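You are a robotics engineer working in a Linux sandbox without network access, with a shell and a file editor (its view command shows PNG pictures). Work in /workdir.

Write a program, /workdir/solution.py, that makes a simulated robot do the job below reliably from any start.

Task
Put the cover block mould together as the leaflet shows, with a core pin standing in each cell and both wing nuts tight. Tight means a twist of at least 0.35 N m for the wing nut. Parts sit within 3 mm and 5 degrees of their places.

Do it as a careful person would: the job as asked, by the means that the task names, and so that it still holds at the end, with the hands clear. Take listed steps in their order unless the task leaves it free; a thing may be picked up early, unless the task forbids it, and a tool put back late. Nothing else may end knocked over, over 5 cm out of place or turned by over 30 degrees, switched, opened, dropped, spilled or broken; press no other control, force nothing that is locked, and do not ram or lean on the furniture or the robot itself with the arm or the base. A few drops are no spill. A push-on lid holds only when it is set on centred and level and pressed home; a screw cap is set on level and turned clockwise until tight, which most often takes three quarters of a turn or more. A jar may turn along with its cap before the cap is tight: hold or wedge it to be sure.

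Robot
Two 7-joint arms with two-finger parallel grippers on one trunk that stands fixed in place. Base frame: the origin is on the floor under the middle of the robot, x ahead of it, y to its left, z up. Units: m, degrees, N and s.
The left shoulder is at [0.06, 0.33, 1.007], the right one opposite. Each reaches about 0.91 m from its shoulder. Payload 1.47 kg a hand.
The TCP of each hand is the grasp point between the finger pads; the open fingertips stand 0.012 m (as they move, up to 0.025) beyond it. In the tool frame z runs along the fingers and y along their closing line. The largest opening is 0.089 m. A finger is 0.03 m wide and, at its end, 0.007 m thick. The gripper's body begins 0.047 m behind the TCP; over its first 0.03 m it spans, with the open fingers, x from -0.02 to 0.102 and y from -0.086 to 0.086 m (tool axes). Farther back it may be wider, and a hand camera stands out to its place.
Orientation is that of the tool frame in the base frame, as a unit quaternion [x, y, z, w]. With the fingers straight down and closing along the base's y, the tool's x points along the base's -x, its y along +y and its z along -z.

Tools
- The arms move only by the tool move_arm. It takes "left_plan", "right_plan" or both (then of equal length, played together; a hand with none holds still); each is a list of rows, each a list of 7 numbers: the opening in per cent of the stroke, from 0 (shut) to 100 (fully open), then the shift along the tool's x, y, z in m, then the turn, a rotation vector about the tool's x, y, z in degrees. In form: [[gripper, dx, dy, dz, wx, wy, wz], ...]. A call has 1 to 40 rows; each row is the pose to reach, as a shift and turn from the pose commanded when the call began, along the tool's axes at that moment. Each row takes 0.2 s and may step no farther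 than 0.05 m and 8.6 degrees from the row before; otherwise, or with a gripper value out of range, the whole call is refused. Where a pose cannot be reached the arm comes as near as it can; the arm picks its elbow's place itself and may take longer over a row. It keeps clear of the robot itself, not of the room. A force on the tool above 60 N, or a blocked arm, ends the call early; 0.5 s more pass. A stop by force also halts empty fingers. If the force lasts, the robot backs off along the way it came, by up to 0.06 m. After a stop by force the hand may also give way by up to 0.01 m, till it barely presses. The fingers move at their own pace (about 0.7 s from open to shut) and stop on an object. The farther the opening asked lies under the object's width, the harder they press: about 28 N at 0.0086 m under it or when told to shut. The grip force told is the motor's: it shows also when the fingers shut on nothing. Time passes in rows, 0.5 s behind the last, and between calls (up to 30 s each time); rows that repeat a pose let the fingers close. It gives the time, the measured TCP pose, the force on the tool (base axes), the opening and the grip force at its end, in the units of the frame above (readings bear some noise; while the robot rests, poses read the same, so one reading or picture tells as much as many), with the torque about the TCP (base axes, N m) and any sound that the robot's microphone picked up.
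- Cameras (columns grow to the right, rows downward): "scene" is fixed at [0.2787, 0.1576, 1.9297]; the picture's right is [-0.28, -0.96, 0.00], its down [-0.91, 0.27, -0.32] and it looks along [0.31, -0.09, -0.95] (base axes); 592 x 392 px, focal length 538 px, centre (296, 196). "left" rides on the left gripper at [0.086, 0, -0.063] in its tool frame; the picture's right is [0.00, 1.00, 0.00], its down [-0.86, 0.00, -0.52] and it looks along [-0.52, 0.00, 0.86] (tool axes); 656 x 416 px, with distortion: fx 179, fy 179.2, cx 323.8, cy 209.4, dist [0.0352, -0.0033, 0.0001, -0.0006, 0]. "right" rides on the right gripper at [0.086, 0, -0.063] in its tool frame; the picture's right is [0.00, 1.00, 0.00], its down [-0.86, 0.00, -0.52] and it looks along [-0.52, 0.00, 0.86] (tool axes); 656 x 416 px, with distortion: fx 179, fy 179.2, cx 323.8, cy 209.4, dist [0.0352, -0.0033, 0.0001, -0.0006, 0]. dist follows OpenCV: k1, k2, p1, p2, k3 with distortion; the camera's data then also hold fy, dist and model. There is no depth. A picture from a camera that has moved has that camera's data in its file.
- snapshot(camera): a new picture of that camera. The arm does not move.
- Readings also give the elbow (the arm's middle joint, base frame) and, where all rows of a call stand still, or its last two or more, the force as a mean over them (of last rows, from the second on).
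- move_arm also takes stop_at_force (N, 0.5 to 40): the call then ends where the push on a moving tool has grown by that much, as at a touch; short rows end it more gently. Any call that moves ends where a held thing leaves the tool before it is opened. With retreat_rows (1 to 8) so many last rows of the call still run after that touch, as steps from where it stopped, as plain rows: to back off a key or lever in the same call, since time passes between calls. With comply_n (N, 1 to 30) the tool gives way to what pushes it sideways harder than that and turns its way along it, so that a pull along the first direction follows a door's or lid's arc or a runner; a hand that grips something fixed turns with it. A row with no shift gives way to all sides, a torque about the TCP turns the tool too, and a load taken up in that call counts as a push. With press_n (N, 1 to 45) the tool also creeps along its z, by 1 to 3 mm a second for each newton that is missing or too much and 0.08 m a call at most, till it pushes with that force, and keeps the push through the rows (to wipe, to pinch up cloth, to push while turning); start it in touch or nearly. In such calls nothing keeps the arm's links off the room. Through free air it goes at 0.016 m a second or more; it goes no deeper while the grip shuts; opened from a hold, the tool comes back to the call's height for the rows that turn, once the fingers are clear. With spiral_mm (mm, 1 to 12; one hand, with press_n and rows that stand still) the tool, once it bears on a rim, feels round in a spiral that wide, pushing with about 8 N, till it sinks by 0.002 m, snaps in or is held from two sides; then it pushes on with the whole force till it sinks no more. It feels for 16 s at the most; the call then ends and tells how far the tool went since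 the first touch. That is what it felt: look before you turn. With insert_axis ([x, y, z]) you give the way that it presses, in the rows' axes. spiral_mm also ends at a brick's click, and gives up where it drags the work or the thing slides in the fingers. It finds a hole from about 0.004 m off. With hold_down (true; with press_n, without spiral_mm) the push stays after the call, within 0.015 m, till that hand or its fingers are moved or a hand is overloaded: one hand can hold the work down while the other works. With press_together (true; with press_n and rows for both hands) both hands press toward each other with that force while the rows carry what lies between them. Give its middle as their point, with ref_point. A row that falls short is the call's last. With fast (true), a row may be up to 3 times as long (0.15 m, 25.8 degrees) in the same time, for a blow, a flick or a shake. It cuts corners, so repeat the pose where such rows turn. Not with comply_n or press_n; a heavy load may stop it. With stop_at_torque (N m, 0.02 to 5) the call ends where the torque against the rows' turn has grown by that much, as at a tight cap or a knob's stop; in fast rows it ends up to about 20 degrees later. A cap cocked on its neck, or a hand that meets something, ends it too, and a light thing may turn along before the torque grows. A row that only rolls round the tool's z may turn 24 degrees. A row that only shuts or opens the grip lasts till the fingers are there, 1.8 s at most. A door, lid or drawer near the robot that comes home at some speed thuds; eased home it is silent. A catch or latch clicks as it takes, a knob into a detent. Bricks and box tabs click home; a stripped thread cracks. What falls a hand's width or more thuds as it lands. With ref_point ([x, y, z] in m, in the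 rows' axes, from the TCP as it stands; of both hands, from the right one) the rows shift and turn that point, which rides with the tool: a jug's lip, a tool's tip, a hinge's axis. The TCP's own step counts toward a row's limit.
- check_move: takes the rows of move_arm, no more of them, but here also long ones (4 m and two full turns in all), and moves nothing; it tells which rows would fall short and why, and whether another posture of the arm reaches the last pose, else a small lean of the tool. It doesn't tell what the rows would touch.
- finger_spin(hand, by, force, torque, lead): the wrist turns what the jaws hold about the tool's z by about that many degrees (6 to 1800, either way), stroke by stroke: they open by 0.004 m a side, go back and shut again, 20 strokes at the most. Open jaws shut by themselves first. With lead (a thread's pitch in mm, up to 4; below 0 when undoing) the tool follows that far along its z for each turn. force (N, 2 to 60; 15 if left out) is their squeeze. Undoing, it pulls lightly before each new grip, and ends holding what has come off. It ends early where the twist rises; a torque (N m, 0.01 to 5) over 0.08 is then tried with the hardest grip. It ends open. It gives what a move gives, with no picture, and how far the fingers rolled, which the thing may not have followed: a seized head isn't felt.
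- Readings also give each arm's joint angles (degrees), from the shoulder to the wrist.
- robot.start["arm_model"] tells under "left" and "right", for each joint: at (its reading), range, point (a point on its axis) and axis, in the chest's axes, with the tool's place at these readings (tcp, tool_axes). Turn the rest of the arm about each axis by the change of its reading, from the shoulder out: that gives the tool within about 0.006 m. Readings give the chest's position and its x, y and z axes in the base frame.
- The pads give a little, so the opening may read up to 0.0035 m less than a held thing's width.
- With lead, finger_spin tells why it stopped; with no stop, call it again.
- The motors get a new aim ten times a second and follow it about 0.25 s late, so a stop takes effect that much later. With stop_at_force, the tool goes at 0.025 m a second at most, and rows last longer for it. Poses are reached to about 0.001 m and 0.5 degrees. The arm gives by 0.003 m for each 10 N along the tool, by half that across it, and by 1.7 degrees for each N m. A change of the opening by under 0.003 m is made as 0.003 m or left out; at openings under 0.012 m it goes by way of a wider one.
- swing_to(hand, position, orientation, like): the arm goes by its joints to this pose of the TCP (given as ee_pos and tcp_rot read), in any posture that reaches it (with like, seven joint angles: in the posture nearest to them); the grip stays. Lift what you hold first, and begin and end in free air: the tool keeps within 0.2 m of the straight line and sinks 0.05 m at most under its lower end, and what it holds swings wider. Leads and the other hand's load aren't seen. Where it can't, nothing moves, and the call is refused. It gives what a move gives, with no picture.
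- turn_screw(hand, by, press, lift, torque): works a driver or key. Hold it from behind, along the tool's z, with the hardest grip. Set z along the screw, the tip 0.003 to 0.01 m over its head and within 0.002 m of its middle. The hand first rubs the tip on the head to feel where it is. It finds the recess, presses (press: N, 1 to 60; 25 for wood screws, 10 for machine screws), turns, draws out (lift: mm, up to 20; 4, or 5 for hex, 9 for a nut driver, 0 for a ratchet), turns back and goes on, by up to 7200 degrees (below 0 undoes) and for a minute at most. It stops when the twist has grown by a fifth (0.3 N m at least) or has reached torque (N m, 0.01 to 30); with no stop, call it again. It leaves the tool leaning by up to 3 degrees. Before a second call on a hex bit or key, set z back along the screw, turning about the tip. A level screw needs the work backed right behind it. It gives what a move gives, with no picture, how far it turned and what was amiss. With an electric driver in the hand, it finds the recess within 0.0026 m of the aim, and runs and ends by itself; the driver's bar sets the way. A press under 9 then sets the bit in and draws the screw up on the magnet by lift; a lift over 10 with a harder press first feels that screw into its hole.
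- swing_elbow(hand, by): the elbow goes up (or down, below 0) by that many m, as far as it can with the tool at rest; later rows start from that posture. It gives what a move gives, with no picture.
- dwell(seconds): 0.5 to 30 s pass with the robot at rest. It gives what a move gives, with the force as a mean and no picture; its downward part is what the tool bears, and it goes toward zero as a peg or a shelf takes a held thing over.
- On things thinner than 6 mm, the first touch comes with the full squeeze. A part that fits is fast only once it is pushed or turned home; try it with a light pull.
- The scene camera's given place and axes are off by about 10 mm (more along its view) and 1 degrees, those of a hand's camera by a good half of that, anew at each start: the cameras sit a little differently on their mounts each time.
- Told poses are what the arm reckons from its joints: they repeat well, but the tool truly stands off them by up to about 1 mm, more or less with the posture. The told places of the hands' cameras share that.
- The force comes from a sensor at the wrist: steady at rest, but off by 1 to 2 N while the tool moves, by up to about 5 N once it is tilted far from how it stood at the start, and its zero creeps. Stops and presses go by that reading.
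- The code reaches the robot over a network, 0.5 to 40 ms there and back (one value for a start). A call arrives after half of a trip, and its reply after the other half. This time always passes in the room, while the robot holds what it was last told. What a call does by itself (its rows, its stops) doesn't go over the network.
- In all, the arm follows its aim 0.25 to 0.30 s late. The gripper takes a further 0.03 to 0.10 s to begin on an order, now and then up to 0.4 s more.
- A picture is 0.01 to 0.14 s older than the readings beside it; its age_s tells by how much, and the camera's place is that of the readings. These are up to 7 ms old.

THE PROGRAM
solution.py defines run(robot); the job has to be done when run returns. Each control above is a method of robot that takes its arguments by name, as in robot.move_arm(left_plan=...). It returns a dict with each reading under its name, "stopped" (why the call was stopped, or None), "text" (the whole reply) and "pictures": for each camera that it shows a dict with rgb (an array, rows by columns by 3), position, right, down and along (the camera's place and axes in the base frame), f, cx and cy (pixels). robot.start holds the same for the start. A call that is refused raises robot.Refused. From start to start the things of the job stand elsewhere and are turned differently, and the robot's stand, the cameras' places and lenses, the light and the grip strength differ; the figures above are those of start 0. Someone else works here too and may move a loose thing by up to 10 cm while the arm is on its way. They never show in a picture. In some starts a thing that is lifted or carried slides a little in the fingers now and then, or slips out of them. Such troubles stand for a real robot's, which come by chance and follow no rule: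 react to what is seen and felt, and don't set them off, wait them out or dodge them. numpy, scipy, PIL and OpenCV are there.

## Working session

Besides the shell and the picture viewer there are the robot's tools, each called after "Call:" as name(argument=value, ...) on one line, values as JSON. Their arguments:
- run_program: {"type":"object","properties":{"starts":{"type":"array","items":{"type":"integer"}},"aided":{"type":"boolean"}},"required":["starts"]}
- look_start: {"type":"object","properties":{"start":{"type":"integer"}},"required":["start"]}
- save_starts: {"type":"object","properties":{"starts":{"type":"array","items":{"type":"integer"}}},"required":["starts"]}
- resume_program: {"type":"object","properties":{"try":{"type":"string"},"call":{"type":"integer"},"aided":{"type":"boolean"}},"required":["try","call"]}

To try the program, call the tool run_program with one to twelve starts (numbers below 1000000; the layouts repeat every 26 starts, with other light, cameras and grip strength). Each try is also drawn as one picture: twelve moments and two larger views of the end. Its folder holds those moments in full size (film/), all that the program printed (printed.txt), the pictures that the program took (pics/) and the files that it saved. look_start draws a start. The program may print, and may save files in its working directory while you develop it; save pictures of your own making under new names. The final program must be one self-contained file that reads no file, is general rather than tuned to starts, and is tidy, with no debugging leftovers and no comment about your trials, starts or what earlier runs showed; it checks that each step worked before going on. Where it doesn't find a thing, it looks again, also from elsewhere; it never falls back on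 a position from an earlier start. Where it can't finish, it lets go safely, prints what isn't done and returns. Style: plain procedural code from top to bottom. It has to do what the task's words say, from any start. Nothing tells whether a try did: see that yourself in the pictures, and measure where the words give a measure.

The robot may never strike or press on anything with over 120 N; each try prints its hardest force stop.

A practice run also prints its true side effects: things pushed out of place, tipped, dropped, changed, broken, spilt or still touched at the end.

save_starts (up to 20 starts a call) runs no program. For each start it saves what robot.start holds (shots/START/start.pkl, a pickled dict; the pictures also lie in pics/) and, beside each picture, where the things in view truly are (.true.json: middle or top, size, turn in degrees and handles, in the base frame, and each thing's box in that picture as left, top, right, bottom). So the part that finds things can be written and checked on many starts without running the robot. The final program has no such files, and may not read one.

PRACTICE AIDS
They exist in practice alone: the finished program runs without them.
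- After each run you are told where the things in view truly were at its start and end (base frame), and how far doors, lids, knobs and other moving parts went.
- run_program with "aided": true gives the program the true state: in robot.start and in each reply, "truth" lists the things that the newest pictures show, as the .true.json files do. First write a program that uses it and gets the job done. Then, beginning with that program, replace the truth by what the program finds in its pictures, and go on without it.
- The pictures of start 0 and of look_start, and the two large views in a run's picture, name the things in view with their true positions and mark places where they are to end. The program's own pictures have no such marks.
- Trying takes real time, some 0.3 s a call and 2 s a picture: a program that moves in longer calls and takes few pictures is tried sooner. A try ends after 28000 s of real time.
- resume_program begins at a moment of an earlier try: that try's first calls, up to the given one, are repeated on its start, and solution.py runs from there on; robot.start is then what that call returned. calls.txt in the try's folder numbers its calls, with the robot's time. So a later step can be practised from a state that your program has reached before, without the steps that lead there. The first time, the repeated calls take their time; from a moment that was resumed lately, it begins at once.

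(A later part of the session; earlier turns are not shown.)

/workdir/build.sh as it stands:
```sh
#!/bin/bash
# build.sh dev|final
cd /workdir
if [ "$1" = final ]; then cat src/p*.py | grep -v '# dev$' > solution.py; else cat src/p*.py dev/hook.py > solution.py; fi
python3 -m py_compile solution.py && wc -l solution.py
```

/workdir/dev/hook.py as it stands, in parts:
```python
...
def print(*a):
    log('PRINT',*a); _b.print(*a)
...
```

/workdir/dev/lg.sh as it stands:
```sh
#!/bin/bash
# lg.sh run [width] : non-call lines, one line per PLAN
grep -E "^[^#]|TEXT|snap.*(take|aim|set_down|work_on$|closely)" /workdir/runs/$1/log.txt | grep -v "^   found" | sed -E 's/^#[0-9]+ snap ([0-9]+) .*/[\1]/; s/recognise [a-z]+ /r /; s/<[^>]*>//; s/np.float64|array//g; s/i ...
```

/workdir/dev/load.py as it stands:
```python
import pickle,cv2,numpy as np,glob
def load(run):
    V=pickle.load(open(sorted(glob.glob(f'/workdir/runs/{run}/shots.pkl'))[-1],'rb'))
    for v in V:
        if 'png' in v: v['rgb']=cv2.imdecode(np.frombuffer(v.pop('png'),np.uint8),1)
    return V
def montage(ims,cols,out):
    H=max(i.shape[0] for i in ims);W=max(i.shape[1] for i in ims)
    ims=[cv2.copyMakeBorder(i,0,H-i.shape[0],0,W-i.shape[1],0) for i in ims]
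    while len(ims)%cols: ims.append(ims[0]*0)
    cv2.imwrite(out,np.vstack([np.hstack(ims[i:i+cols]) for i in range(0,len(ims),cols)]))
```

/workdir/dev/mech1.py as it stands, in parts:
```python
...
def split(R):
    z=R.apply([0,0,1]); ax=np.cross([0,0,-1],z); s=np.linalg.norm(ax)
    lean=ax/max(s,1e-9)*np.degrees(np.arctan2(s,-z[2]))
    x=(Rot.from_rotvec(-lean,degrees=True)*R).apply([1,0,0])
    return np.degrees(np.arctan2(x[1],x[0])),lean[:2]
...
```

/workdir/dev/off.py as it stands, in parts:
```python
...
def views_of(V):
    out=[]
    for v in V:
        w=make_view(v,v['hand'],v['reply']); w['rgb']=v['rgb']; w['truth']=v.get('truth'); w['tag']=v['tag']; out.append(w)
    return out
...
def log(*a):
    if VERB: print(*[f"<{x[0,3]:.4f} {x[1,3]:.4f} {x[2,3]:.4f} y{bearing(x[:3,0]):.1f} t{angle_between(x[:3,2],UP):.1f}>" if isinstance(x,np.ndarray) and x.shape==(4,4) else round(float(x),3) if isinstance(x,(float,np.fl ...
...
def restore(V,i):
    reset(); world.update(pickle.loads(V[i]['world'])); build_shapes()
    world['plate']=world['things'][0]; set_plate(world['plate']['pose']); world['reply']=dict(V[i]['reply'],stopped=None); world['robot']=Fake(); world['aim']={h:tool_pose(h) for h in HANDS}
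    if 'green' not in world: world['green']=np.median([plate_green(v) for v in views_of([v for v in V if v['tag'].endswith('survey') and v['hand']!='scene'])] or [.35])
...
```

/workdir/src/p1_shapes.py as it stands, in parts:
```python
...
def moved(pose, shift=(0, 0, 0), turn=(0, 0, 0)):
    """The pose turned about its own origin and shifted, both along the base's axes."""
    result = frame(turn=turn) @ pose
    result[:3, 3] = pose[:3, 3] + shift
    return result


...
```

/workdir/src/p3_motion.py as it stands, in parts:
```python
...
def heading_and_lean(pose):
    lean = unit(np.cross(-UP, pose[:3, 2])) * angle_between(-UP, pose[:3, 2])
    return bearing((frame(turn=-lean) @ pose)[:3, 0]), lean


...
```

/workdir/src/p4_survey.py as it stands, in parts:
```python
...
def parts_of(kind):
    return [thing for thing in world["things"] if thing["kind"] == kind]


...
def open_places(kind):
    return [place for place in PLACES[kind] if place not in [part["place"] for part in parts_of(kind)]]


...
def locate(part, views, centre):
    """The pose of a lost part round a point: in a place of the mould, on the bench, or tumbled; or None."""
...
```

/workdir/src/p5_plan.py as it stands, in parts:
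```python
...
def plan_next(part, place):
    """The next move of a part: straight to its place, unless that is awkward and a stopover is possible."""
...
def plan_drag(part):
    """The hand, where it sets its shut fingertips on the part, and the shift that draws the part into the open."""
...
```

```bash
cd /workdir && cat > dev/pd.py <<'EOF'
# pd.py run:firstidx:kind  locate then plan
exec(open('/workdir/dev/off.py').read())
for a in sys.argv[1:]:
    run,i,kind=a.split(':'); i=int(i)
    V=load(run); restore(V,i); W=views_of([v for v in V[i:i+(3 if run<'026' else 4)] if v['tag']==V[i]['tag']])
    part=[p for p in parts_of(kind) if p['pose'] is None][0]; t=time.time(); c=part['last seen'][:3,3]
    part['pose']=locate(part,W,c); print('locate',time.time()-t); t=time.time()
    for place in open_places(kind):
        m=plan_next(part,place); print(a,place,m and (m['hand'],m['cost'],m.get('stays')),time.time()-t); t=time.time()
    try:
        h,p,s=plan_drag(part); log('drag',h,p,heading_and_lean(p),s,time.time()-t)
        part['pose']=moved(part['pose'],s)
        m=plan_next(part,place); print(' then',m and (m['hand'],m['cost'],m.get('stays')))
    except RuntimeError as e: print(e)
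EOF
python3 dev/pd.py 025_start16:58:block 025_start6:222:side 025_start17:67:nut 2>&1 | grep -v recognise
```

```text
   leaflet 0.304 0.449 <0.8366 -0.4088 0.7398 y-105.0 t0.0>
   found block bench 0.967 <0.8768 -0.0987 0.7396 y138.5 t0.0>
locate 7.490697383880615
025_start16:58:block (-103.0, 0, 0, 0) None 2.7364823818206787
025_start16:58:block (103.0, 0, 0, 0) None 2.417510747909546
drag right <0.8728 -0.0999 0.8218 y15.8 t140.0> (np.float64(15.808416736889969), array([ 10.8969, -38.4871,   0.    ])) [-0.06  0.    0.  ] 0.642
 then ('right', np.float64(108.29803693112913), None)
   leaflet 0.25 0.52 <1.0079 0.2064 0.7399 y-93.4 t0.0>
   found side bench 0.655 <0.8536 0.2425 0.7511 y-92.2 t90.0>
locate 11.421646356582642
025_start6:222:side (0, 36, 0, 180) None 0.9817960262298584
025_start6:222:side (0, -36, 0, 0) None 0.9868631362915039
drag left <0.8747 0.2416 0.7936 y-6.2 t150.0> (np.float64(-6.191443409031228), array([ -3.2355, -29.825 ,   0.    ])) [-0.06  0.    0.  ] 0.663
 then ('left', np.float64(219.61192822146978), True)
   leaflet 0.449 0.74 <0.9483 -0.0113 0.7351 y-85.1 t0.0>
   found nut tumbled 0.781 <0.7417 0.1040 0.7502 y83.6 t122.1>
   found nut tumbled 0.785 <0.7417 0.1040 0.7502 y-96.3 t121.8>
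locate 8.553096294403076
025_start17:67:nut (-103.0, 0, 49.6, 0) None 0.9378111362457275
025_start17:67:nut (103.0, 0, 49.6, 0) None 0.8445813655853271
drag left <0.7366 0.1046 0.7862 y-18.4 t180.0> (np.float64(-18.426538531815826), array([-0.,  0.,  0.])) [0.   0.06 0.  ] 1.698
 then ('right', np.float64(138.19311924274572), False)
```

```bash
cd /workdir && ./build.sh dev
```

```text
1816 solution.py
```

Call:
run_program(starts=[6,15,16,17,21,22,23,24], aided=true)

```text
start 6: the program ran to its end; ended at 832 s after 506 calls; force stops 0; side effects: none; picture: runs/026_start6/film.png
truly, at the start (base frame, m): mould side middle [0.802, 0.273, 0.761], turned -86.0 degrees; divider plate middle [0.576, -0.015, 0.777], turned -89.0 degrees; end block middle [0.44, 0.164, 0.766], turned 156.0 degrees; mould side middle [0.529, 0.437, 0.761], turned -153.0 degrees; divider plate middle [0.577, -0.066, 0.777], turned -89.0 degrees; end block middle [0.758, -0.004, 0.766], turned -12.0 degrees; core pin middle [0.676, -0.008, 0.785], turned -89.0 degrees; core pin middle [0.677, -0.058, 0.785], turned -89.0 degrees; core pin middle [0.678, -0.109, 0.785], turned -89.0 degrees; wing nut middle [0.709, 0.622, 0.753], turned -8.0 degrees; wing nut middle [0.727, -0.198, 0.753], turned -139.0 degrees
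truly, at the end (base frame, m): mould side middle [0.668, 0.207, 0.777], turned 91.0 degrees; divider plate middle [0.632, 0.234, 0.787], turned -89.0 degrees; end block middle [0.63, 0.31, 0.782], turned 91.0 degrees; mould side middle [0.595, 0.205, 0.777], turned -89.0 degrees; divider plate middle [0.633, 0.177, 0.787], turned -89.0 degrees; end block middle [0.634, 0.102, 0.782], turned 91.0 degrees; core pin middle [0.63, 0.262, 0.783], turned -179.0 degrees; core pin middle [0.631, 0.206, 0.783], turned -136.0 degrees; core pin middle [0.633, 0.149, 0.783], turned -134.0 degrees; wing nut middle [0.629, 0.31, 0.82], turned -83.0 degrees; wing nut middle [0.633, 0.101, 0.82], turned -104.0 degrees
Setback: a side slipped out of the fingers
The mould is put together.

start 15: the program ran to its end; ended at 3265 s after 1855 calls; force stops 0; side effects: none; picture: runs/026_start15/film.png
truly, at the start (base frame, m): mould side middle [0.696, 0.293, 0.76], turned 162.0 degrees; divider plate middle [0.586, -0.119, 0.777], turned -91.0 degrees; end block middle [0.483, 0.424, 0.765], turned 64.0 degrees; mould side middle [0.727, 0.421, 0.76], turned 3.0 degrees; divider plate middle [0.586, -0.173, 0.777], turned -91.0 degrees; end block middle [0.542, -0.308, 0.765], turned 29.0 degrees; core pin middle [0.687, -0.114, 0.785], turned -91.0 degrees; core pin middle [0.686, -0.168, 0.785], turned -91.0 degrees; core pin middle [0.685, -0.221, 0.785], turned -91.0 degrees; wing nut middle [0.725, 0.53, 0.752], turned 5.0 degrees; wing nut middle [0.739, -0.304, 0.752], turned 104.0 degrees
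truly, at the end (base frame, m): mould side middle [0.611, 0.099, 0.777], turned -91.0 degrees; divider plate middle [0.651, 0.128, 0.787], turned -91.0 degrees; end block middle [0.653, 0.208, 0.782], turned 89.0 degrees; mould side middle [0.689, 0.098, 0.777], turned 89.0 degrees; divider plate middle [0.65, 0.069, 0.787], turned -91.0 degrees; end block middle [0.649, -0.012, 0.782], turned 89.0 degrees; core pin middle [0.687, -0.114, 0.785], turned -92.0 degrees; core pin middle [0.686, -0.168, 0.785], turned -91.0 degrees; core pin middle [0.685, -0.221, 0.785], turned -91.0 degrees; wing nut middle [0.652, 0.208, 0.822], turned 160.0 degrees; wing nut middle [0.648, -0.012, 0.822], turned 20.0 degrees
Setback: a nut did not catch on its stud
Setback: a pin slipped out of the fingers
Setback: a pin was not found
Setback: a pin was not found
Setback: a pin was not found
Setback: a pin was not found
Setback: a pin was not found
Setback: a pin was not found
Setback: a pin was not found
Setback: a pin was not found
Setback: a pin was not found
Setback: a pin was not found
Setback: the pins could not all be fitted
Not fitted: 3 x pin

start 16: the program ran to its end; ended at 506 s after 263 calls; force stops 0; side effects: none; picture: runs/026_start16/film.png
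truly, at the start (base frame, m): mould side middle [0.398, -0.237, 0.761], turned 21.0 degrees; divider plate middle [0.53, -0.566, 0.777], turned -103.0 degrees; end block middle [0.877, -0.099, 0.766], turned -41.0 degrees; mould side middle [0.67, -0.051, 0.761], turned -20.0 degrees; divider plate middle [0.518, -0.616, 0.777], turned -103.0 degrees; end block middle [0.376, -0.58, 0.766], turned -75.0 degrees; core pin middle [0.629, -0.584, 0.785], turned -103.0 degrees; core pin middle [0.617, -0.634, 0.785], turned -103.0 degrees; core pin middle [0.605, -0.684, 0.785], turned -103.0 degrees; wing nut middle [0.699, 0.069, 0.753], turned -139.0 degrees; wing nut middle [0.608, -0.744, 0.753], turned -39.0 degrees
truly, at the end (base frame, m): mould side middle [0.602, -0.358, 0.777], turned -103.0 degrees; divider plate middle [0.646, -0.339, 0.787], turned -103.0 degrees; end block middle [0.961, -0.13, 0.766], turned -44.0 degrees; mould side middle [0.675, -0.375, 0.777], turned 77.0 degrees; divider plate middle [0.633, -0.394, 0.787], turned -103.0 degrees; end block middle [0.376, -0.58, 0.766], turned -75.0 degrees; core pin middle [0.629, -0.584, 0.785], turned -103.0 degrees; core pin middle [0.617, -0.634, 0.785], turned -103.0 degrees; core pin middle [0.605, -0.684, 0.785], turned -103.0 degrees; wing nut middle [0.699, 0.069, 0.753], turned -139.0 degrees; wing nut middle [0.608, -0.744, 0.753], turned -39.0 degrees
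Setback: a block lies out of the fingers' reach
Setback: a block lies out of the fingers' reach
Setback: a block lies out of the fingers' reach
Setback: a block lies out of the fingers' reach
Setback: a block lies out of the fingers' reach
Setback: a block lies out of the fingers' reach
Setback: a block lies out of the fingers' reach
Setback: a block lies out of the fingers' reach
Setback: a block lies out of the fingers' reach
Setback: the blocks could not all be fitted
Not fitted: 2 x block, 2 x nut, 3 x pin

start 17: the program ran to its end; ended at 826 s after 523 calls; force stops 0; side effects: none; picture: runs/026_start17/film.png
truly, at the start (base frame, m): mould side middle [0.456, 0.077, 0.755], turned 41.0 degrees; divider plate middle [0.61, -0.278, 0.771], turned -86.0 degrees; end block middle [0.419, 0.327, 0.76], turned 37.0 degrees; mould side middle [0.716, 0.437, 0.755], turned -162.0 degrees; divider plate middle [0.613, -0.328, 0.771], turned -86.0 degrees; end block middle [0.642, -0.429, 0.76], turned -1.0 degrees; core pin middle [0.709, -0.266, 0.779], turned -86.0 degrees; core pin middle [0.713, -0.316, 0.779], turned -86.0 degrees; core pin middle [0.716, -0.367, 0.779], turned -86.0 degrees; wing nut middle [0.758, 0.104, 0.748], turned -100.0 degrees; wing nut middle [0.805, -0.297, 0.748], turned 54.0 degrees
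truly, at the end (base frame, m): mould side middle [0.619, -0.057, 0.771], turned -86.0 degrees; divider plate middle [0.654, -0.026, 0.781], turned -86.0 degrees; end block middle [0.648, 0.05, 0.776], turned 93.0 degrees; mould side middle [0.692, -0.052, 0.771], turned 94.0 degrees; divider plate middle [0.658, -0.083, 0.781], turned -86.0 degrees; end block middle [0.662, -0.159, 0.776], turned 94.0 degrees; core pin middle [0.651, 0.002, 0.777], turned 5.0 degrees; core pin middle [0.655, -0.055, 0.777], turned 49.0 degrees; core pin middle [0.659, -0.111, 0.777], turned 18.0 degrees; wing nut middle [0.648, 0.049, 0.814], turned -101.0 degrees; wing nut middle [0.662, -0.158, 0.814], turned 116.0 degrees
Setback: a divider slipped out of the fingers
The mould is put together.

start 21: the program ran to its end; ended at 846 s after 532 calls; force stops 0; side effects: none; picture: runs/026_start21/film.png
truly, at the start (base frame, m): mould side middle [0.701, 0.262, 0.764], turned 177.0 degrees; divider plate middle [0.634, -0.187, 0.78], turned -82.0 degrees; end block middle [0.616, 0.433, 0.769], turned -64.0 degrees; mould side middle [0.634, 0.327, 0.764], turned 3.0 degrees; divider plate middle [0.641, -0.235, 0.78], turned -82.0 degrees; end block middle [0.483, -0.191, 0.769], turned 101.0 degrees; core pin middle [0.733, -0.169, 0.788], turned -82.0 degrees; core pin middle [0.74, -0.217, 0.788], turned -82.0 degrees; core pin middle [0.746, -0.264, 0.788], turned -82.0 degrees; wing nut middle [0.458, 0.349, 0.757], turned -156.0 degrees; wing nut middle [0.536, -0.378, 0.757], turned -163.0 degrees
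truly, at the end (base frame, m): mould side middle [0.698, 0.045, 0.78], turned 98.0 degrees; divider plate middle [0.658, 0.068, 0.789], turned -82.0 degrees; end block middle [0.65, 0.139, 0.785], turned -82.0 degrees; mould side middle [0.628, 0.036, 0.78], turned -82.0 degrees; divider plate middle [0.667, 0.014, 0.789], turned -82.0 degrees; end block middle [0.678, -0.059, 0.785], turned 98.0 degrees; core pin middle [0.655, 0.094, 0.786], turned -70.0 degrees; core pin middle [0.663, 0.04, 0.786], turned 8.0 degrees; core pin middle [0.671, -0.014, 0.786], turned 8.0 degrees; wing nut middle [0.649, 0.139, 0.821], turned -9.0 degrees; wing nut middle [0.677, -0.059, 0.821], turned 32.0 degrees
Setback: a side slipped out of the fingers
The mould is put together.

start 22: the program ran to its end; ended at 941 s after 581 calls; force stops 0; side effects: none; picture: runs/026_start22/film.png
truly, at the start (base frame, m): mould side middle [0.764, 0.199, 0.751], turned 172.0 degrees; divider plate middle [0.604, -0.231, 0.767], turned -97.0 degrees; end block middle [0.688, 0.464, 0.756], turned -117.0 degrees; mould side middle [0.767, 0.266, 0.751], turned -6.0 degrees; divider plate middle [0.597, -0.282, 0.767], turned -97.0 degrees; end block middle [0.596, -0.403, 0.756], turned -95.0 degrees; core pin middle [0.704, -0.238, 0.776], turned -97.0 degrees; core pin middle [0.697, -0.289, 0.776], turned -97.0 degrees; core pin middle [0.69, -0.341, 0.776], turned -97.0 degrees; wing nut middle [0.716, 0.352, 0.743], turned -160.0 degrees; wing nut middle [0.504, -0.196, 0.743], turned 82.0 degrees
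truly, at the end (base frame, m): mould side middle [0.728, -0.026, 0.767], turned 83.0 degrees; divider plate middle [0.696, 0.008, 0.778], turned -97.0 degrees; end block middle [0.706, 0.084, 0.773], turned -98.0 degrees; mould side middle [0.654, -0.017, 0.767], turned -97.0 degrees; divider plate middle [0.688, -0.05, 0.778], turned -97.0 degrees; end block middle [0.678, -0.127, 0.773], turned -98.0 degrees; core pin middle [0.699, 0.036, 0.774], turned -6.0 degrees; core pin middle [0.691, -0.021, 0.774], turned -7.0 degrees; core pin middle [0.684, -0.079, 0.774], turned -23.0 degrees; wing nut middle [0.705, 0.084, 0.811], turned -119.0 degrees; wing nut middle [0.678, -0.127, 0.811], turned 89.0 degrees
Setback: a side did not go in
The mould is put together.

start 23: the program ran to its end; ended at 521 s after 277 calls; force stops 0; side effects: none; picture: runs/026_start23/film.png
truly, at the start (base frame, m): mould side middle [0.556, 0.039, 0.77], turned -3.0 degrees; divider plate middle [0.556, -0.377, 0.787], turned -99.0 degrees; end block middle [0.725, 0.265, 0.775], turned -11.0 degrees; mould side middle [0.614, 0.138, 0.77], turned -8.0 degrees; divider plate middle [0.549, -0.428, 0.787], turned -99.0 degrees; end block middle [0.562, -0.6, 0.775], turned 40.0 degrees; core pin middle [0.656, -0.386, 0.795], turned -99.0 degrees; core pin middle [0.648, -0.437, 0.795], turned -99.0 degrees; core pin middle [0.641, -0.489, 0.795], turned -99.0 degrees; wing nut middle [0.809, 0.087, 0.763], turned 123.0 degrees; wing nut middle [0.463, -0.369, 0.763], turned 62.0 degrees
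truly, at the end (base frame, m): mould side middle [0.528, 0.092, 0.77], turned 0.0 degrees; divider plate middle [0.556, -0.377, 0.787], turned -99.0 degrees; end block middle [0.725, 0.265, 0.775], turned -11.0 degrees; mould side middle [0.693, -0.177, 0.795], turned 79.0 degrees; divider plate middle [0.549, -0.428, 0.787], turned -99.0 degrees; end block middle [0.562, -0.6, 0.775], turned 40.0 degrees; core pin middle [0.656, -0.386, 0.795], turned -99.0 degrees; core pin middle [0.648, -0.437, 0.795], turned -99.0 degrees; core pin middle [0.641, -0.489, 0.795], turned -99.0 degrees; wing nut middle [0.809, 0.087, 0.763], turned 123.0 degrees; wing nut middle [0.463, -0.369, 0.763], turned 62.0 degrees
Setback: a side slipped out of the fingers
Setback: a side could not be reached
Setback: a side slipped out of the fingers
Setback: a side was not gripped
Setback: a side was not gripped
Setback: a side was not gripped
Setback: a side was not gripped
Setback: a side was not gripped
Setback: a side was not gripped
Setback: the sides could not all be fitted
Not fitted: 2 x side, 2 x divider, 2 x block, 2 x nut, 3 x pin

start 24: the program ran to its end; ended at 763 s after 505 calls; force stops 0; side effects: none; picture: runs/026_start24/film.png
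truly, at the start (base frame, m): mould side middle [0.486, 0.017, 0.756], turned 57.0 degrees; divider plate middle [0.584, -0.256, 0.772], turned -92.0 degrees; end block middle [0.585, 0.319, 0.761], turned 11.0 degrees; mould side middle [0.526, 0.193, 0.756], turned -8.0 degrees; divider plate middle [0.582, -0.306, 0.772], turned -92.0 degrees; end block middle [0.48, -0.184, 0.761], turned 59.0 degrees; core pin middle [0.684, -0.255, 0.78], turned -92.0 degrees; core pin middle [0.682, -0.305, 0.78], turned -92.0 degrees; core pin middle [0.68, -0.355, 0.78], turned -92.0 degrees; wing nut middle [0.812, 0.356, 0.749], turned 153.0 degrees; wing nut middle [0.765, -0.251, 0.749], turned 34.0 degrees
truly, at the end (base frame, m): mould side middle [0.617, -0.037, 0.772], turned -93.0 degrees; divider plate middle [0.656, -0.011, 0.782], turned -92.0 degrees; end block middle [0.659, 0.064, 0.777], turned 87.0 degrees; mould side middle [0.69, -0.041, 0.772], turned 87.0 degrees; divider plate middle [0.653, -0.067, 0.782], turned -93.0 degrees; end block middle [0.65, -0.142, 0.777], turned 87.0 degrees; core pin middle [0.656, 0.017, 0.778], turned -4.0 degrees; core pin middle [0.653, -0.039, 0.778], turned -2.0 degrees; core pin middle [0.651, -0.095, 0.778], turned -3.0 degrees; wing nut middle [0.658, 0.064, 0.814], turned 130.0 degrees; wing nut middle [0.649, -0.142, 0.814], turned 173.0 degrees
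The mould is put together.
```

```bash
cd /workdir && dev/lg.sh 026_start15 330 | head -40; echo; dev/lg.sh 026_start16 400 | head -12; echo; dev/lg.sh 026_start23 500 | head -30
```

```text
calibrated .78 1.07 
PLAN side (0, 36, 0, 180) left 28 .04 [-. -. 0] False [23] r 0 1.0 .98 [24] r 0 .82 .84 ih [.2 .4 .4] [.1 .4 .1] plate .74 [-.1 -.1 0] [. . -.06] short -.1 
PLAN side (0, -36, 0, 0) left 56 .03 [-. . 0] False [25] r 0 1.0 .96 [26] r 0 .81 .93 ih [-.3 .5 4.9] [.2 -. .1] plate .87 [.1 -.2 0] [. . -.09] short .4 [27] [28] [29] r 0 .90 .71 sits [-.3 -.4 -.4] [.4 -.1 -.2] r 0 .89 .85 sits [.2 .3 0] [-.4 -. .1] 
PLAN divider (-28.0, 0, 0, 0) left 26 .02 [-. . 0] False [30] r 0 .94 .81 [31] r 0 .19 1.0 plate .87 [-. -.2 0] [. . .02] short -.6 
PLAN divider (28.0, 0, 0, 0) right 38 .02 [-. -7. 0] False [32] r 0 .84 .86 [33] r 0 .32 .99 plate .91 [-.3 -. 0] [. . .04] short -.3 [34] [35] [36] r 0 .68 .74 sits [-.9 -.3 .3] [.1 -.1 -.4] r 0 .74 .69 sits [-.2 -.6 -.2] [. .4 .7] 
PLAN block (-103.0, 0, 0, 0) left 20 .06 [-. . 0] False [37] r 0 .83 1.0 [38] r 0 1.0 .99 ih [-.9 .2 .9] [.1 -.3 .1] plate .84 [.2 -.1 0] [. . -.03] short -.5 
PLAN block (103.0, 0, 0, 0) right 24 .06 [-. . 0] False [39] r 0 .99 1.0 [40] r 0 .98 .90 ih [-.5 -.1 .4] [-.1 -.3 -.1] plate .94 [. -.2 0] [. . .04] short -.6 [41] [42] [43] r 0 .85 1.0 sits [.5 .8 -.5] [.5 . .6] r 0 .83 1.0 sits [-.2 .3 -.5] [-.6 -. .3] 
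PLAN nut (-103.0, 0, 49.6, 0) left 26 .07 [. -. 0] False [44] r 0 .93 1.0 [45] r 0 .95 .96 ih [-1.3 .3 .8] [. 1.9 -0] plate .88 [-. -.7 0] [. . -0] nut short -4.2 twists [.09 .19 .5 .49 .62 .7 ] to go .004 
PLAN nut (103.0, 0, 49.6, 0) right 25 .07 [-. -. 0] False [46] r 0 .90 .99 [47] r 0 .57 .93 ih [-. -.1 .8] [.1 .5 -.1] plate .82 [.2 -.1 0] [. . -.03] nut short -2.5 [48] r 0 .68 .98 ih [.3 -.1 .8] [.1 .8 -.1] plate .78 [-.3 -.1 0] [. . -.09] nut short -3.2 [49] r 0 .69 .95 ih [-1. -.1 -.3] [.1 -1. -.1] plate .81 [-. -. 0] [. . 
 PRINT Setback: a nut did not catch on its stud [51] r 0 .47 .99 ih [-1.5 -.1 -.3] [.1 -2.2 -.1] [52] [53] [54] [55] leaflet .72 .8 r 0 .09 .0 
PLAN nut (103.0, 0, 49.6, 0) right 22 .07 [-1. -1. 0] False [56] r 0 .96 .99 [57] r 0 .98 .94 ih [-1.1 .1 .7] [. .8 -0] plate .80 [.1 .2 0] [. . -.07] nut short -4.6 twists [.1 .37 .48 .52 .58 .64] to go .004 
PLAN pin (-56.0, 0, -12.0, 0) left 100 .03 [-11. -1. 0] False [58] r 0 1.0 .99 
 PRINT Setback: a pin slipped out of the fingers [59] [60] [61] [62] leaflet .53 .78 r 0 .0 .0 r 0 .1 .0 r 0 .20 .0 [73] [74] [75] [76] leaflet .24 .16 r 0 .24 .0 r 0 .10 .0 r 0 .03 .0 [77] [78] [79] [80] leaflet .46 .51 r 0 .29 .0 r 0 .15 .0 r 0 .04 .0 [81] [82] [83] [84] leaflet .25 .43 r 0 .16 .0 r 0 .15 .0 r 0 .10 .0 [95] [9
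 PRINT Setback: a pin was not found [107] [108] [109] [110] leaflet .83 .80 r 0 .0 .0 r 0 .06 .0 r 0 .13 .0 [121] [122] [123] [124] leaflet .18 .38 r 0 .35 .0 r 0 .03 .0 r 0 .02 .0 [125] [126] [127] [128] leaflet .0 .16 r 0 .18 .0 r 0 .2 .0 r 0 .18 .0 [129] [130] [131] [132] leaflet .25 .36 r 0 .02 .0 r 0 .13 .0 r 0 .07 .0 [143]
 PRINT Setback: a pin was not found [155] [156] [157] [158] leaflet .81 .93 r 0 .0 .0 r 0 .10 .0 r 0 .19 .0 [169] [170] [171] [172] leaflet .18 .41 r 0 .37 .0 r 0 .16 .0 r 0 .02 .0 [173] [174] [175] [176] leaflet .04 .60 r 0 .18 .0 r 0 .12 .0 r 0 .08 .0 [177] [178] [179] [180] leaflet .16 .31 r 0 .24 .0 r 0 .10 .0 r 0 .05 .0 [19
 PRINT Setback: a pin was not found [203] [204] [205] [206] leaflet .16 .23 r 0 .0 .0 r 0 .06 .0 r 0 .18 .0 [217] [218] [219] [220] leaflet .28 .76 r 0 .32 .0 r 0 .07 .0 r 0 .02 .0 [221] [222] [223] [224] leaflet .14 .51 r 0 .21 .0 r 0 .15 .0 r 0 .05 .0 [225] [226] [227] [228] leaflet .12 .40 r 0 .16 .0 r 0 .0 .0 r 0 .15 .0 [239
 PRINT Setback: a pin was not found [251] [252] [253] [254] leaflet .09 .34 r 0 .0 .0 r 0 .03 .0 r 0 .22 .0 [265] [266] [267] [268] leaflet .25 .5 r 0 .35 .0 r 0 .07 .0 r 0 .02 .0 [269] [270] [271] [272] leaflet .29 .30 r 0 .31 .0 r 0 .17 .0 r 0 .04 .0 [273] [274] [275] [276] leaflet .15 .27 r 0 .0 .0 r 0 .14 .0 r 0 .10 .0 [287]
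 PRINT Setback: a pin was not found [299] [300] [301] [302] leaflet .03 .33 r 0 .0 .0 r 0 .16 .0 r 0 .19 .0 [313] [314] [315] [316] leaflet .16 .75 r 0 .21 .0 r 0 .09 .0 r 0 .08 .0 [317] [318] [319] [320] leaflet .13 .13 r 0 .14 .0 r 0 .28 .0 r 0 .08 .0 [321] [322] [323] [324] leaflet .27 .30 r 0 .04 .0 r 0 .12 .0 r 0 .11 .0 [33
 PRINT Setback: a pin was not found [347] [348] [349] [350] leaflet .07 .41 r 0 .0 .0 r 0 .09 .0 r 0 .17 .0 [361] [362] [363] [364] leaflet .58 .58 r 0 .29 .0 r 0 .06 .0 r 0 .04 .0 [365] [366] [367] [368] leaflet .0 .25 r 0 .10 .0 r 0 .15 .0 r 0 .06 .0 [369] [370] [371] [372] leaflet .13 .28 r 0 .05 .0 r 0 .14 .0 r 0 .10 .0 [383
 PRINT Setback: a pin was not found [395] [396] [397] [398] leaflet .0 .41 r 0 .0 .0 r 0 .06 .0 r 0 .18 .0 [409] [410] [411] [412] leaflet .0 .58 r 0 .28 .0 r 0 .08 .0 r 0 .02 .0 [413] [414] [415] [416] leaflet .15 .25 r 0 .33 .0 r 0 .20 .0 r 0 .03 .0 [417] [418] [419] [420] leaflet .0 .33 r 0 .16 .0 r 0 .0 .0 r 0 .14 .0 [431] [
 PRINT Setback: a pin was not found [443] [444] [445] [446] leaflet .0 .41 r 0 .0 .0 r 0 .06 .0 r 0 .11 .0 [457] [458] [459] [460] leaflet .0 .58 r 0 .35 .0 r 0 .07 .0 r 0 .02 .0 [461] [462] [463] [464] leaflet .15 .16 r 0 .08 .0 r 0 .16 .0 r 0 .03 .0 [465] [466] [467] [468] leaflet .15 .31 r 0 .06 .0 r 0 .11 .0 r 0 .10 .0 [479]
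 PRINT Setback: a pin was not found [491] [492] [493] [494] leaflet .0 .25 r 0 .0 .0 r 0 .06 .0 r 0 .15 .0 [505] [506] [507] [508] leaflet .0 .5 r 0 .22 .0 r 0 .09 .0 r 0 .04 .0 [509] [510] [511] [512] leaflet .25 .25 r 0 .28 .0 r 0 .21 .0 r 0 .04 .0 [513] [514] [515] [516] leaflet .18 .32 r 0 .11 .0 r 0 .14 .0 r 0 .12 .0 [527] 
 PRINT Setback: a pin was not found 
 PRINT Setback: the pins could not all be fitted 
 PRINT Not fitted: 3 x pin cpu 722.258 


calibrated .82 1.02 
PLAN side (0, 36, 0, 180) right 27 .04 [-. . 0] False [23] r 0 .97 1.0 [24] r 0 .92 .88 ih [.1 .2 .3] [. .1 0] plate .81 [.1 -.1 0] [. . -.06] short -.6 
PLAN side (0, -36, 0, 0) right 19 .04 [-. -. 0] False [25] r 0 .97 .99 [26] r 0 .95 1.0 ih [-. .3 -.2] [.1 -. .1] plate .95 [-.6 -.2 0] [. . .1] short -.2 [27] [28] [29] r 0 .91 .89 sits [.3 .2 .1] [-.2 .1 -.2] r 0 .94 .71 sits [.2 -.4 -.2] [.1 -. 0] 
PLAN divider (-28.0, 0, 0, 0) right 21 .02 [-. . 0] False [30] r 0 .83 .78 [31] r 0 .37 .99 ih [-. . -.2] [. -. 0] plate .90 [.1 -.1 0] [. . -.01] short -.3 
PLAN divider (28.0, 0, 0, 0) right 21 .02 [-. . 0] False [32] r 0 .97 .62 [33] r 0 .33 .98 plate .89 [. .1 0] [. . .03] short -.0 [34] [35] [36] r 0 .69 .69 sits [-.6 -.2 .1] [-.2 .1 -0] r 0 .79 .72 sits [-.1 -.4 -.1] [-.6 -. .4] 
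PLAN drag block right [11. -38. 0] [-.06 . 0] [37] [38] [39] [40] leaflet .52 .53 r 0 .58 .00 r 0 .0 .0 
 PRINT Setback: a block lies out of the fingers' reach [41] [42] [43] [44] leaflet .31 .35 r 0 .36 .0 r 0 .0 .0 
 PRINT Setback: a block lies out of the fingers' reach [45] [46] [47] [48] leaflet .32 .36 r 0 .36 .0 r 0 .0 .0 
 PRINT Setback: a block lies out of the fingers' reach [49] [50] [51] [52] leaflet .31 .33 r 0 .44 .0 r 0 .0 .0 
 PRINT Setback: a block lies out of the fingers' reach [53] [54] [55] [56] leaflet .30 .34 r 0 .43 .0 r 0 .0 .0 
 PRINT Setback: a block lies out of the fingers' reach [57] [58] [59] [60] leaflet .30 .34 r 0 .39 .0 r 0 .0 .0 
 PRINT Setback: a block lies out of the fingers' reach [61] [62] [63] [64] leaflet .30 .33 r 0 .34 .0 r 0 .0 .0 

calibrated .84 1.03 
PLAN side (0, 36, 0, 180) right 45 .04 [-1. -7. 0] False [23] r 0 .94 .97 
 PRINT Setback: a side slipped out of the fingers [24] [25] [26] [27] leaflet .83 .64 r 0 .19 .07 r 0 .08 .01 
PLAN side (0, 36, 0, 180) right 200 .05 [-4. -3. 0] ('STOPOVER', True, ([.529, -.026, .878])) [28] r 0 .91 1.0 [29] r 0 .91 .72 ih [-.7 -.2 1.6] [-. .1 0] 
PLAN side (0, 36, 0, 180) right 35 .04 [-. . 0] False [30] r 0 .98 .97 #121 the right forearm leant on something, up to 26 N {'stop_at_ #122 the right forearm leant on something, up to 26 N F[-.5, -0 
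 PRINT Setback: a side could not be reached [31] [32] [33] [34] leaflet .80 .56 r 0 .17 .05 r 0 .27 .04 
PLAN side (0, 36, 0, 180) right 113 .04 [. -6. 0] False [35] r 0 .87 .99 
 PRINT Setback: a side slipped out of the fingers [36] [37] [38] [39] leaflet .35 .58 r 0 .27 .64 r 0 .34 .06 sits [-1.2 -9.1 8.5] [19.4 -3.4 -2.6] 
PLAN side (0, 36, 0, 180) right 102 .05 [5. 9. -0] False [40] r 0 .92 .97 
 PRINT Setback: a side was not gripped [41] [42] [43] [44] leaflet .61 .57 r 0 .12 .80 r 0 .33 .07 sits [-1.3 -8.9 8.3] [18.9 -3.4 -2.5] 
PLAN side (0, 36, 0, 180) right 101 .05 [5. 8. -0] False [45] r 0 .94 .96 
 PRINT Setback: a side was not gripped [46] [47] [48] [49] leaflet .58 .56 r 0 .17 .78 r 0 .37 .06 sits [-1.5 -8.5 8.7] [18.4 -3.4 -2.3] 
PLAN side (0, 36, 0, 180) right 100 .05 [5. 8. -0] False [50] r 0 .95 .97 
 PRINT Setback: a side was not gripped [51] [52] [53] [54] leaflet .56 .58 r 0 .17 .79 r 0 .34 .05 sits [-1.4 -8.4 8.4] [18.4 -3.4 -2.1] 
PLAN side (0, 36, 0, 180) right 100 .05 [5. 8. -0] False [55] r 0 .93 .97 
 PRINT Setback: a side was not gripped [56] [57] [58] [59] leaflet .59 .59 r 0 .14 .77 r 0 .38 .06 sits [-1.4 -8.4 8.7] [18.5 -3.4 -2.2] 
PLAN side (0, 36, 0, 180) right 101 .05 [5. 8. -0] False [60] r 0 .93 .97 
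 PRINT Setback: a side was not gripped [61] [62] [63] [64] leaflet .64 .61 r 0 .16 .77 r 0 .35 .06 sits [-1.3 -8.4 8.4] [18.4 -3.3 -2.2] 
PLAN side (0, 36, 0, 180) right 100 .05 [4. 8. -0] False [65] r 0 .90 .96 
 PRINT Setback: a side was not gripped 
 PRINT Setback: the sides could not all be fitted 
 PRINT Not fitted: 2 x side, 2 x divider, 2 x block, 2 x nut, 3 x pin cpu 134.786 
```

```bash
cd /workdir && grep -n "PLAN drag" -A22 runs/026_start16/log.txt | cut -c1-260; python3 dev/tr.py 026_start16 "end block"; cat dev/tr.py
```

```text
198:PLAN drag block right [ 11. -38.   0.] [-0.06  0.    0.  ]
199-#155 t247 work_on/drag/approach/set_opening r [0.639, -0.3714, 0.9158] n1 g0 err[0.3 0.5 0.1] 0.2d sr0.529,100  F[-0.2, -0.1, -0.1] M[0.01, -0.01, -0.03] gap0.0/22.9 j[-4, 24, 0, 94, 0, 62, -100]
200-#156 t249 work_on/drag/approach/travel r [0.7372, -0.2419, 0.899] SW err[ 0.3 -0.7  0.3] 0.1d sr0.537,50 dj0  F[0.6, 0.0, -0.6] M[0.0, 0.08, 0.01] gap0.0/23.1 j[6, 32, 0, 92, 5, 37, -53]
201-#157 t251 work_on/drag/approach/travel r [0.8355, -0.1102, 0.8826] SW err[0.2 0.2 0.6] 0.2d sr0.589,-0 dj0  F[0.4, -0.1, -0.8] M[0.04, 0.0, 0.0] gap0.0/22.3 j[16, 51, 0, 73, 0, 16, 0]
202-#158 t252 work_on/drag r [0.8725, -0.1004, 0.8371] n6 g0 err[-0.2 -0.6  0.7] 0.2d sr0.628,-0  F[0.3, -0.1, -0.2] M[0.03, 0.04, 0.01] gap0.0/22.4 j[16, 67, 0, 52, 0, 21, 0]
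203-#159 t255 work_on/drag/lower r [0.8724, -0.0996, 0.8135] n8 g0 err[-0.3  0.2  0.1] 0.2d sr0.630,-0 {'stop_at_force': 4} F[0.6, 0.4, -0.1] M[-0.04, 0.08, -0.03] gap0.0/22.4 j[16, 70, 0, 51, 0, 20, 0]
204-#160 t256 work_on/drag r [0.8723, -0.0997, 0.8087] n5 g0 err[-0.1 -0.1  0.2] 0.0d sr0.630,-0  F[0.3, 0.6, 0.0] M[-0.07, 0.05, -0.05] gap0.0/22.4 j[16, 70, 0, 51, 0, 19, 0]
205-#161 t260 work_on/drag r [0.8125, -0.1002, 0.809] n17 g0 err[ 0.1 -0.6  0.5] 0.1d sr0.573,-2 {'stop_at_force': 30} F[0.4, 0.3, -0.3] M[-0.01, 0.03, -0.03] gap0.0/22.8 j[18, 55, -2, 79, 0, 6, 2]
206-#162 t262 work_on/drag/withdraw r [0.7751, -0.11, 0.8545] n7 g0 err[-0.1 -0.   0.1] 0.1d sr0.531,-2  F[0.6, 0.5, -0.3] M[-0.06, 0.06, -0.05] gap0.0/22.9 j[19, 43, -2, 93, 0, 4, 2]
207-#163 t264 work_on/find_again/look_closely/set_opening r [0.7751, -0.11, 0.8543] n1 g89 err[-0.1 -0.  -0.1] 0.2d sr0.532,-2  F[0.3, 0.0, -0.5] M[0.01, 0.01, -0.01] gap88.8/0.1 j[19, 43, -2, 93, 0, 4, 2]
208-#164 t266 work_on/find_again/look_closely/travel r [0.791, -0.1153, 0.8866] SW err[ 0.8 -0.2  0.4] 0.3d sr0.569,-77 dj0  F[0.3, 0.3, 0.0] M[-0.04, 0.06, -0.03] gap88.8/0.1 j[16, 43, 0, 81, -1, 24, 77]
209-#165 t268 work_on/find_again/look_closely/travel r [0.8041, -0.1199, 0.9157] SW err[ 0.  -0.2  0.3] 0.3d sr0.607,-145 dj2  F[0.1, 0.3, -0.2] M[-0.03, 0.02, -0.03] gap88.8/0.1 j[17, 48, -2, 64, 2, 42, 144]
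210-#166 snap 37 right work_on/find_again/look_closely
211-#167 t270 work_on/find_again/look_closely/travel r [0.8054, -0.1196, 0.9155] SW err[ 0.3 -0.1  0.1] 0.2d sr0.610,-60 dj0  F[0.3, 0.6, -0.8] M[-0.07, 0.01, -0.04] gap88.8/0.1 j[16, 49, 0, 63, 0, 43, 60]
212-#168 snap 38 right work_on/find_again/look_closely
213-#169 t273 work_on/find_again/look_closely/travel r [0.8053, -0.1185, 0.916] SW err[0.2 0.3 0.6] 0.3d sr0.609,25 dj1  F[0.2, 0.3, -0.3] M[-0.05, 0.03, -0.04] gap88.8/0.1 j[15, 48, 1, 63, -1, 43, -24]
214-#170 snap 39 right work_on/find_again/look_closely
215-#171 t276 work_on/find_again/look_closely/travel r [0.8042, -0.1185, 0.9156] SW err[-0.   0.1  0.2] 0.2d sr0.608,110 dj0  F[0.1, 0.3, -0.3] M[-0.05, 0.01, -0.03] gap88.8/0.1 j[16, 48, 0, 64, 0, 43, -110]
216-#172 snap 40 right work_on/find_again/look_closely
217-   leaflet 0.527 0.538 <0.8399 -0.4092 0.7396 y-104.2 t0.0>
218-   recognise block 0 0.589 0.001 <0.6629 -0.2633 0.7550 y-103.6 t0.7>
219-   recognise block 0 0.0 0.0 <0.6140 -0.4695 0.7560 y-103.3 t0.0>
220-   found block bench 0.957 <0.9608 -0.1303 0.7393 y-43.7 t0.0>
0 #5 survey end block (0.877, -0.099, 0.766) -41.0 0
0 #5 survey end block (0.376, -0.58, 0.766) -75.0 0
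37 #166 d_again/look_closely end block (0.961, -0.13, 0.766) -44.0 0
import sys; sys.path.insert(0,'/workdir/dev')
from load import *
V=load(sys.argv[1]); last=None
seen=set()
for i,v in enumerate(V):
    for t in v['truth'] or []:
        k=(t['name'],tuple(t['centre']),t['yaw'],t.get('tilt'))
        if sys.argv[2] in t['name'] and k not in seen: seen.add(k); print(i,'#%d'%v['n'],v['tag'][-20:],*k)
```

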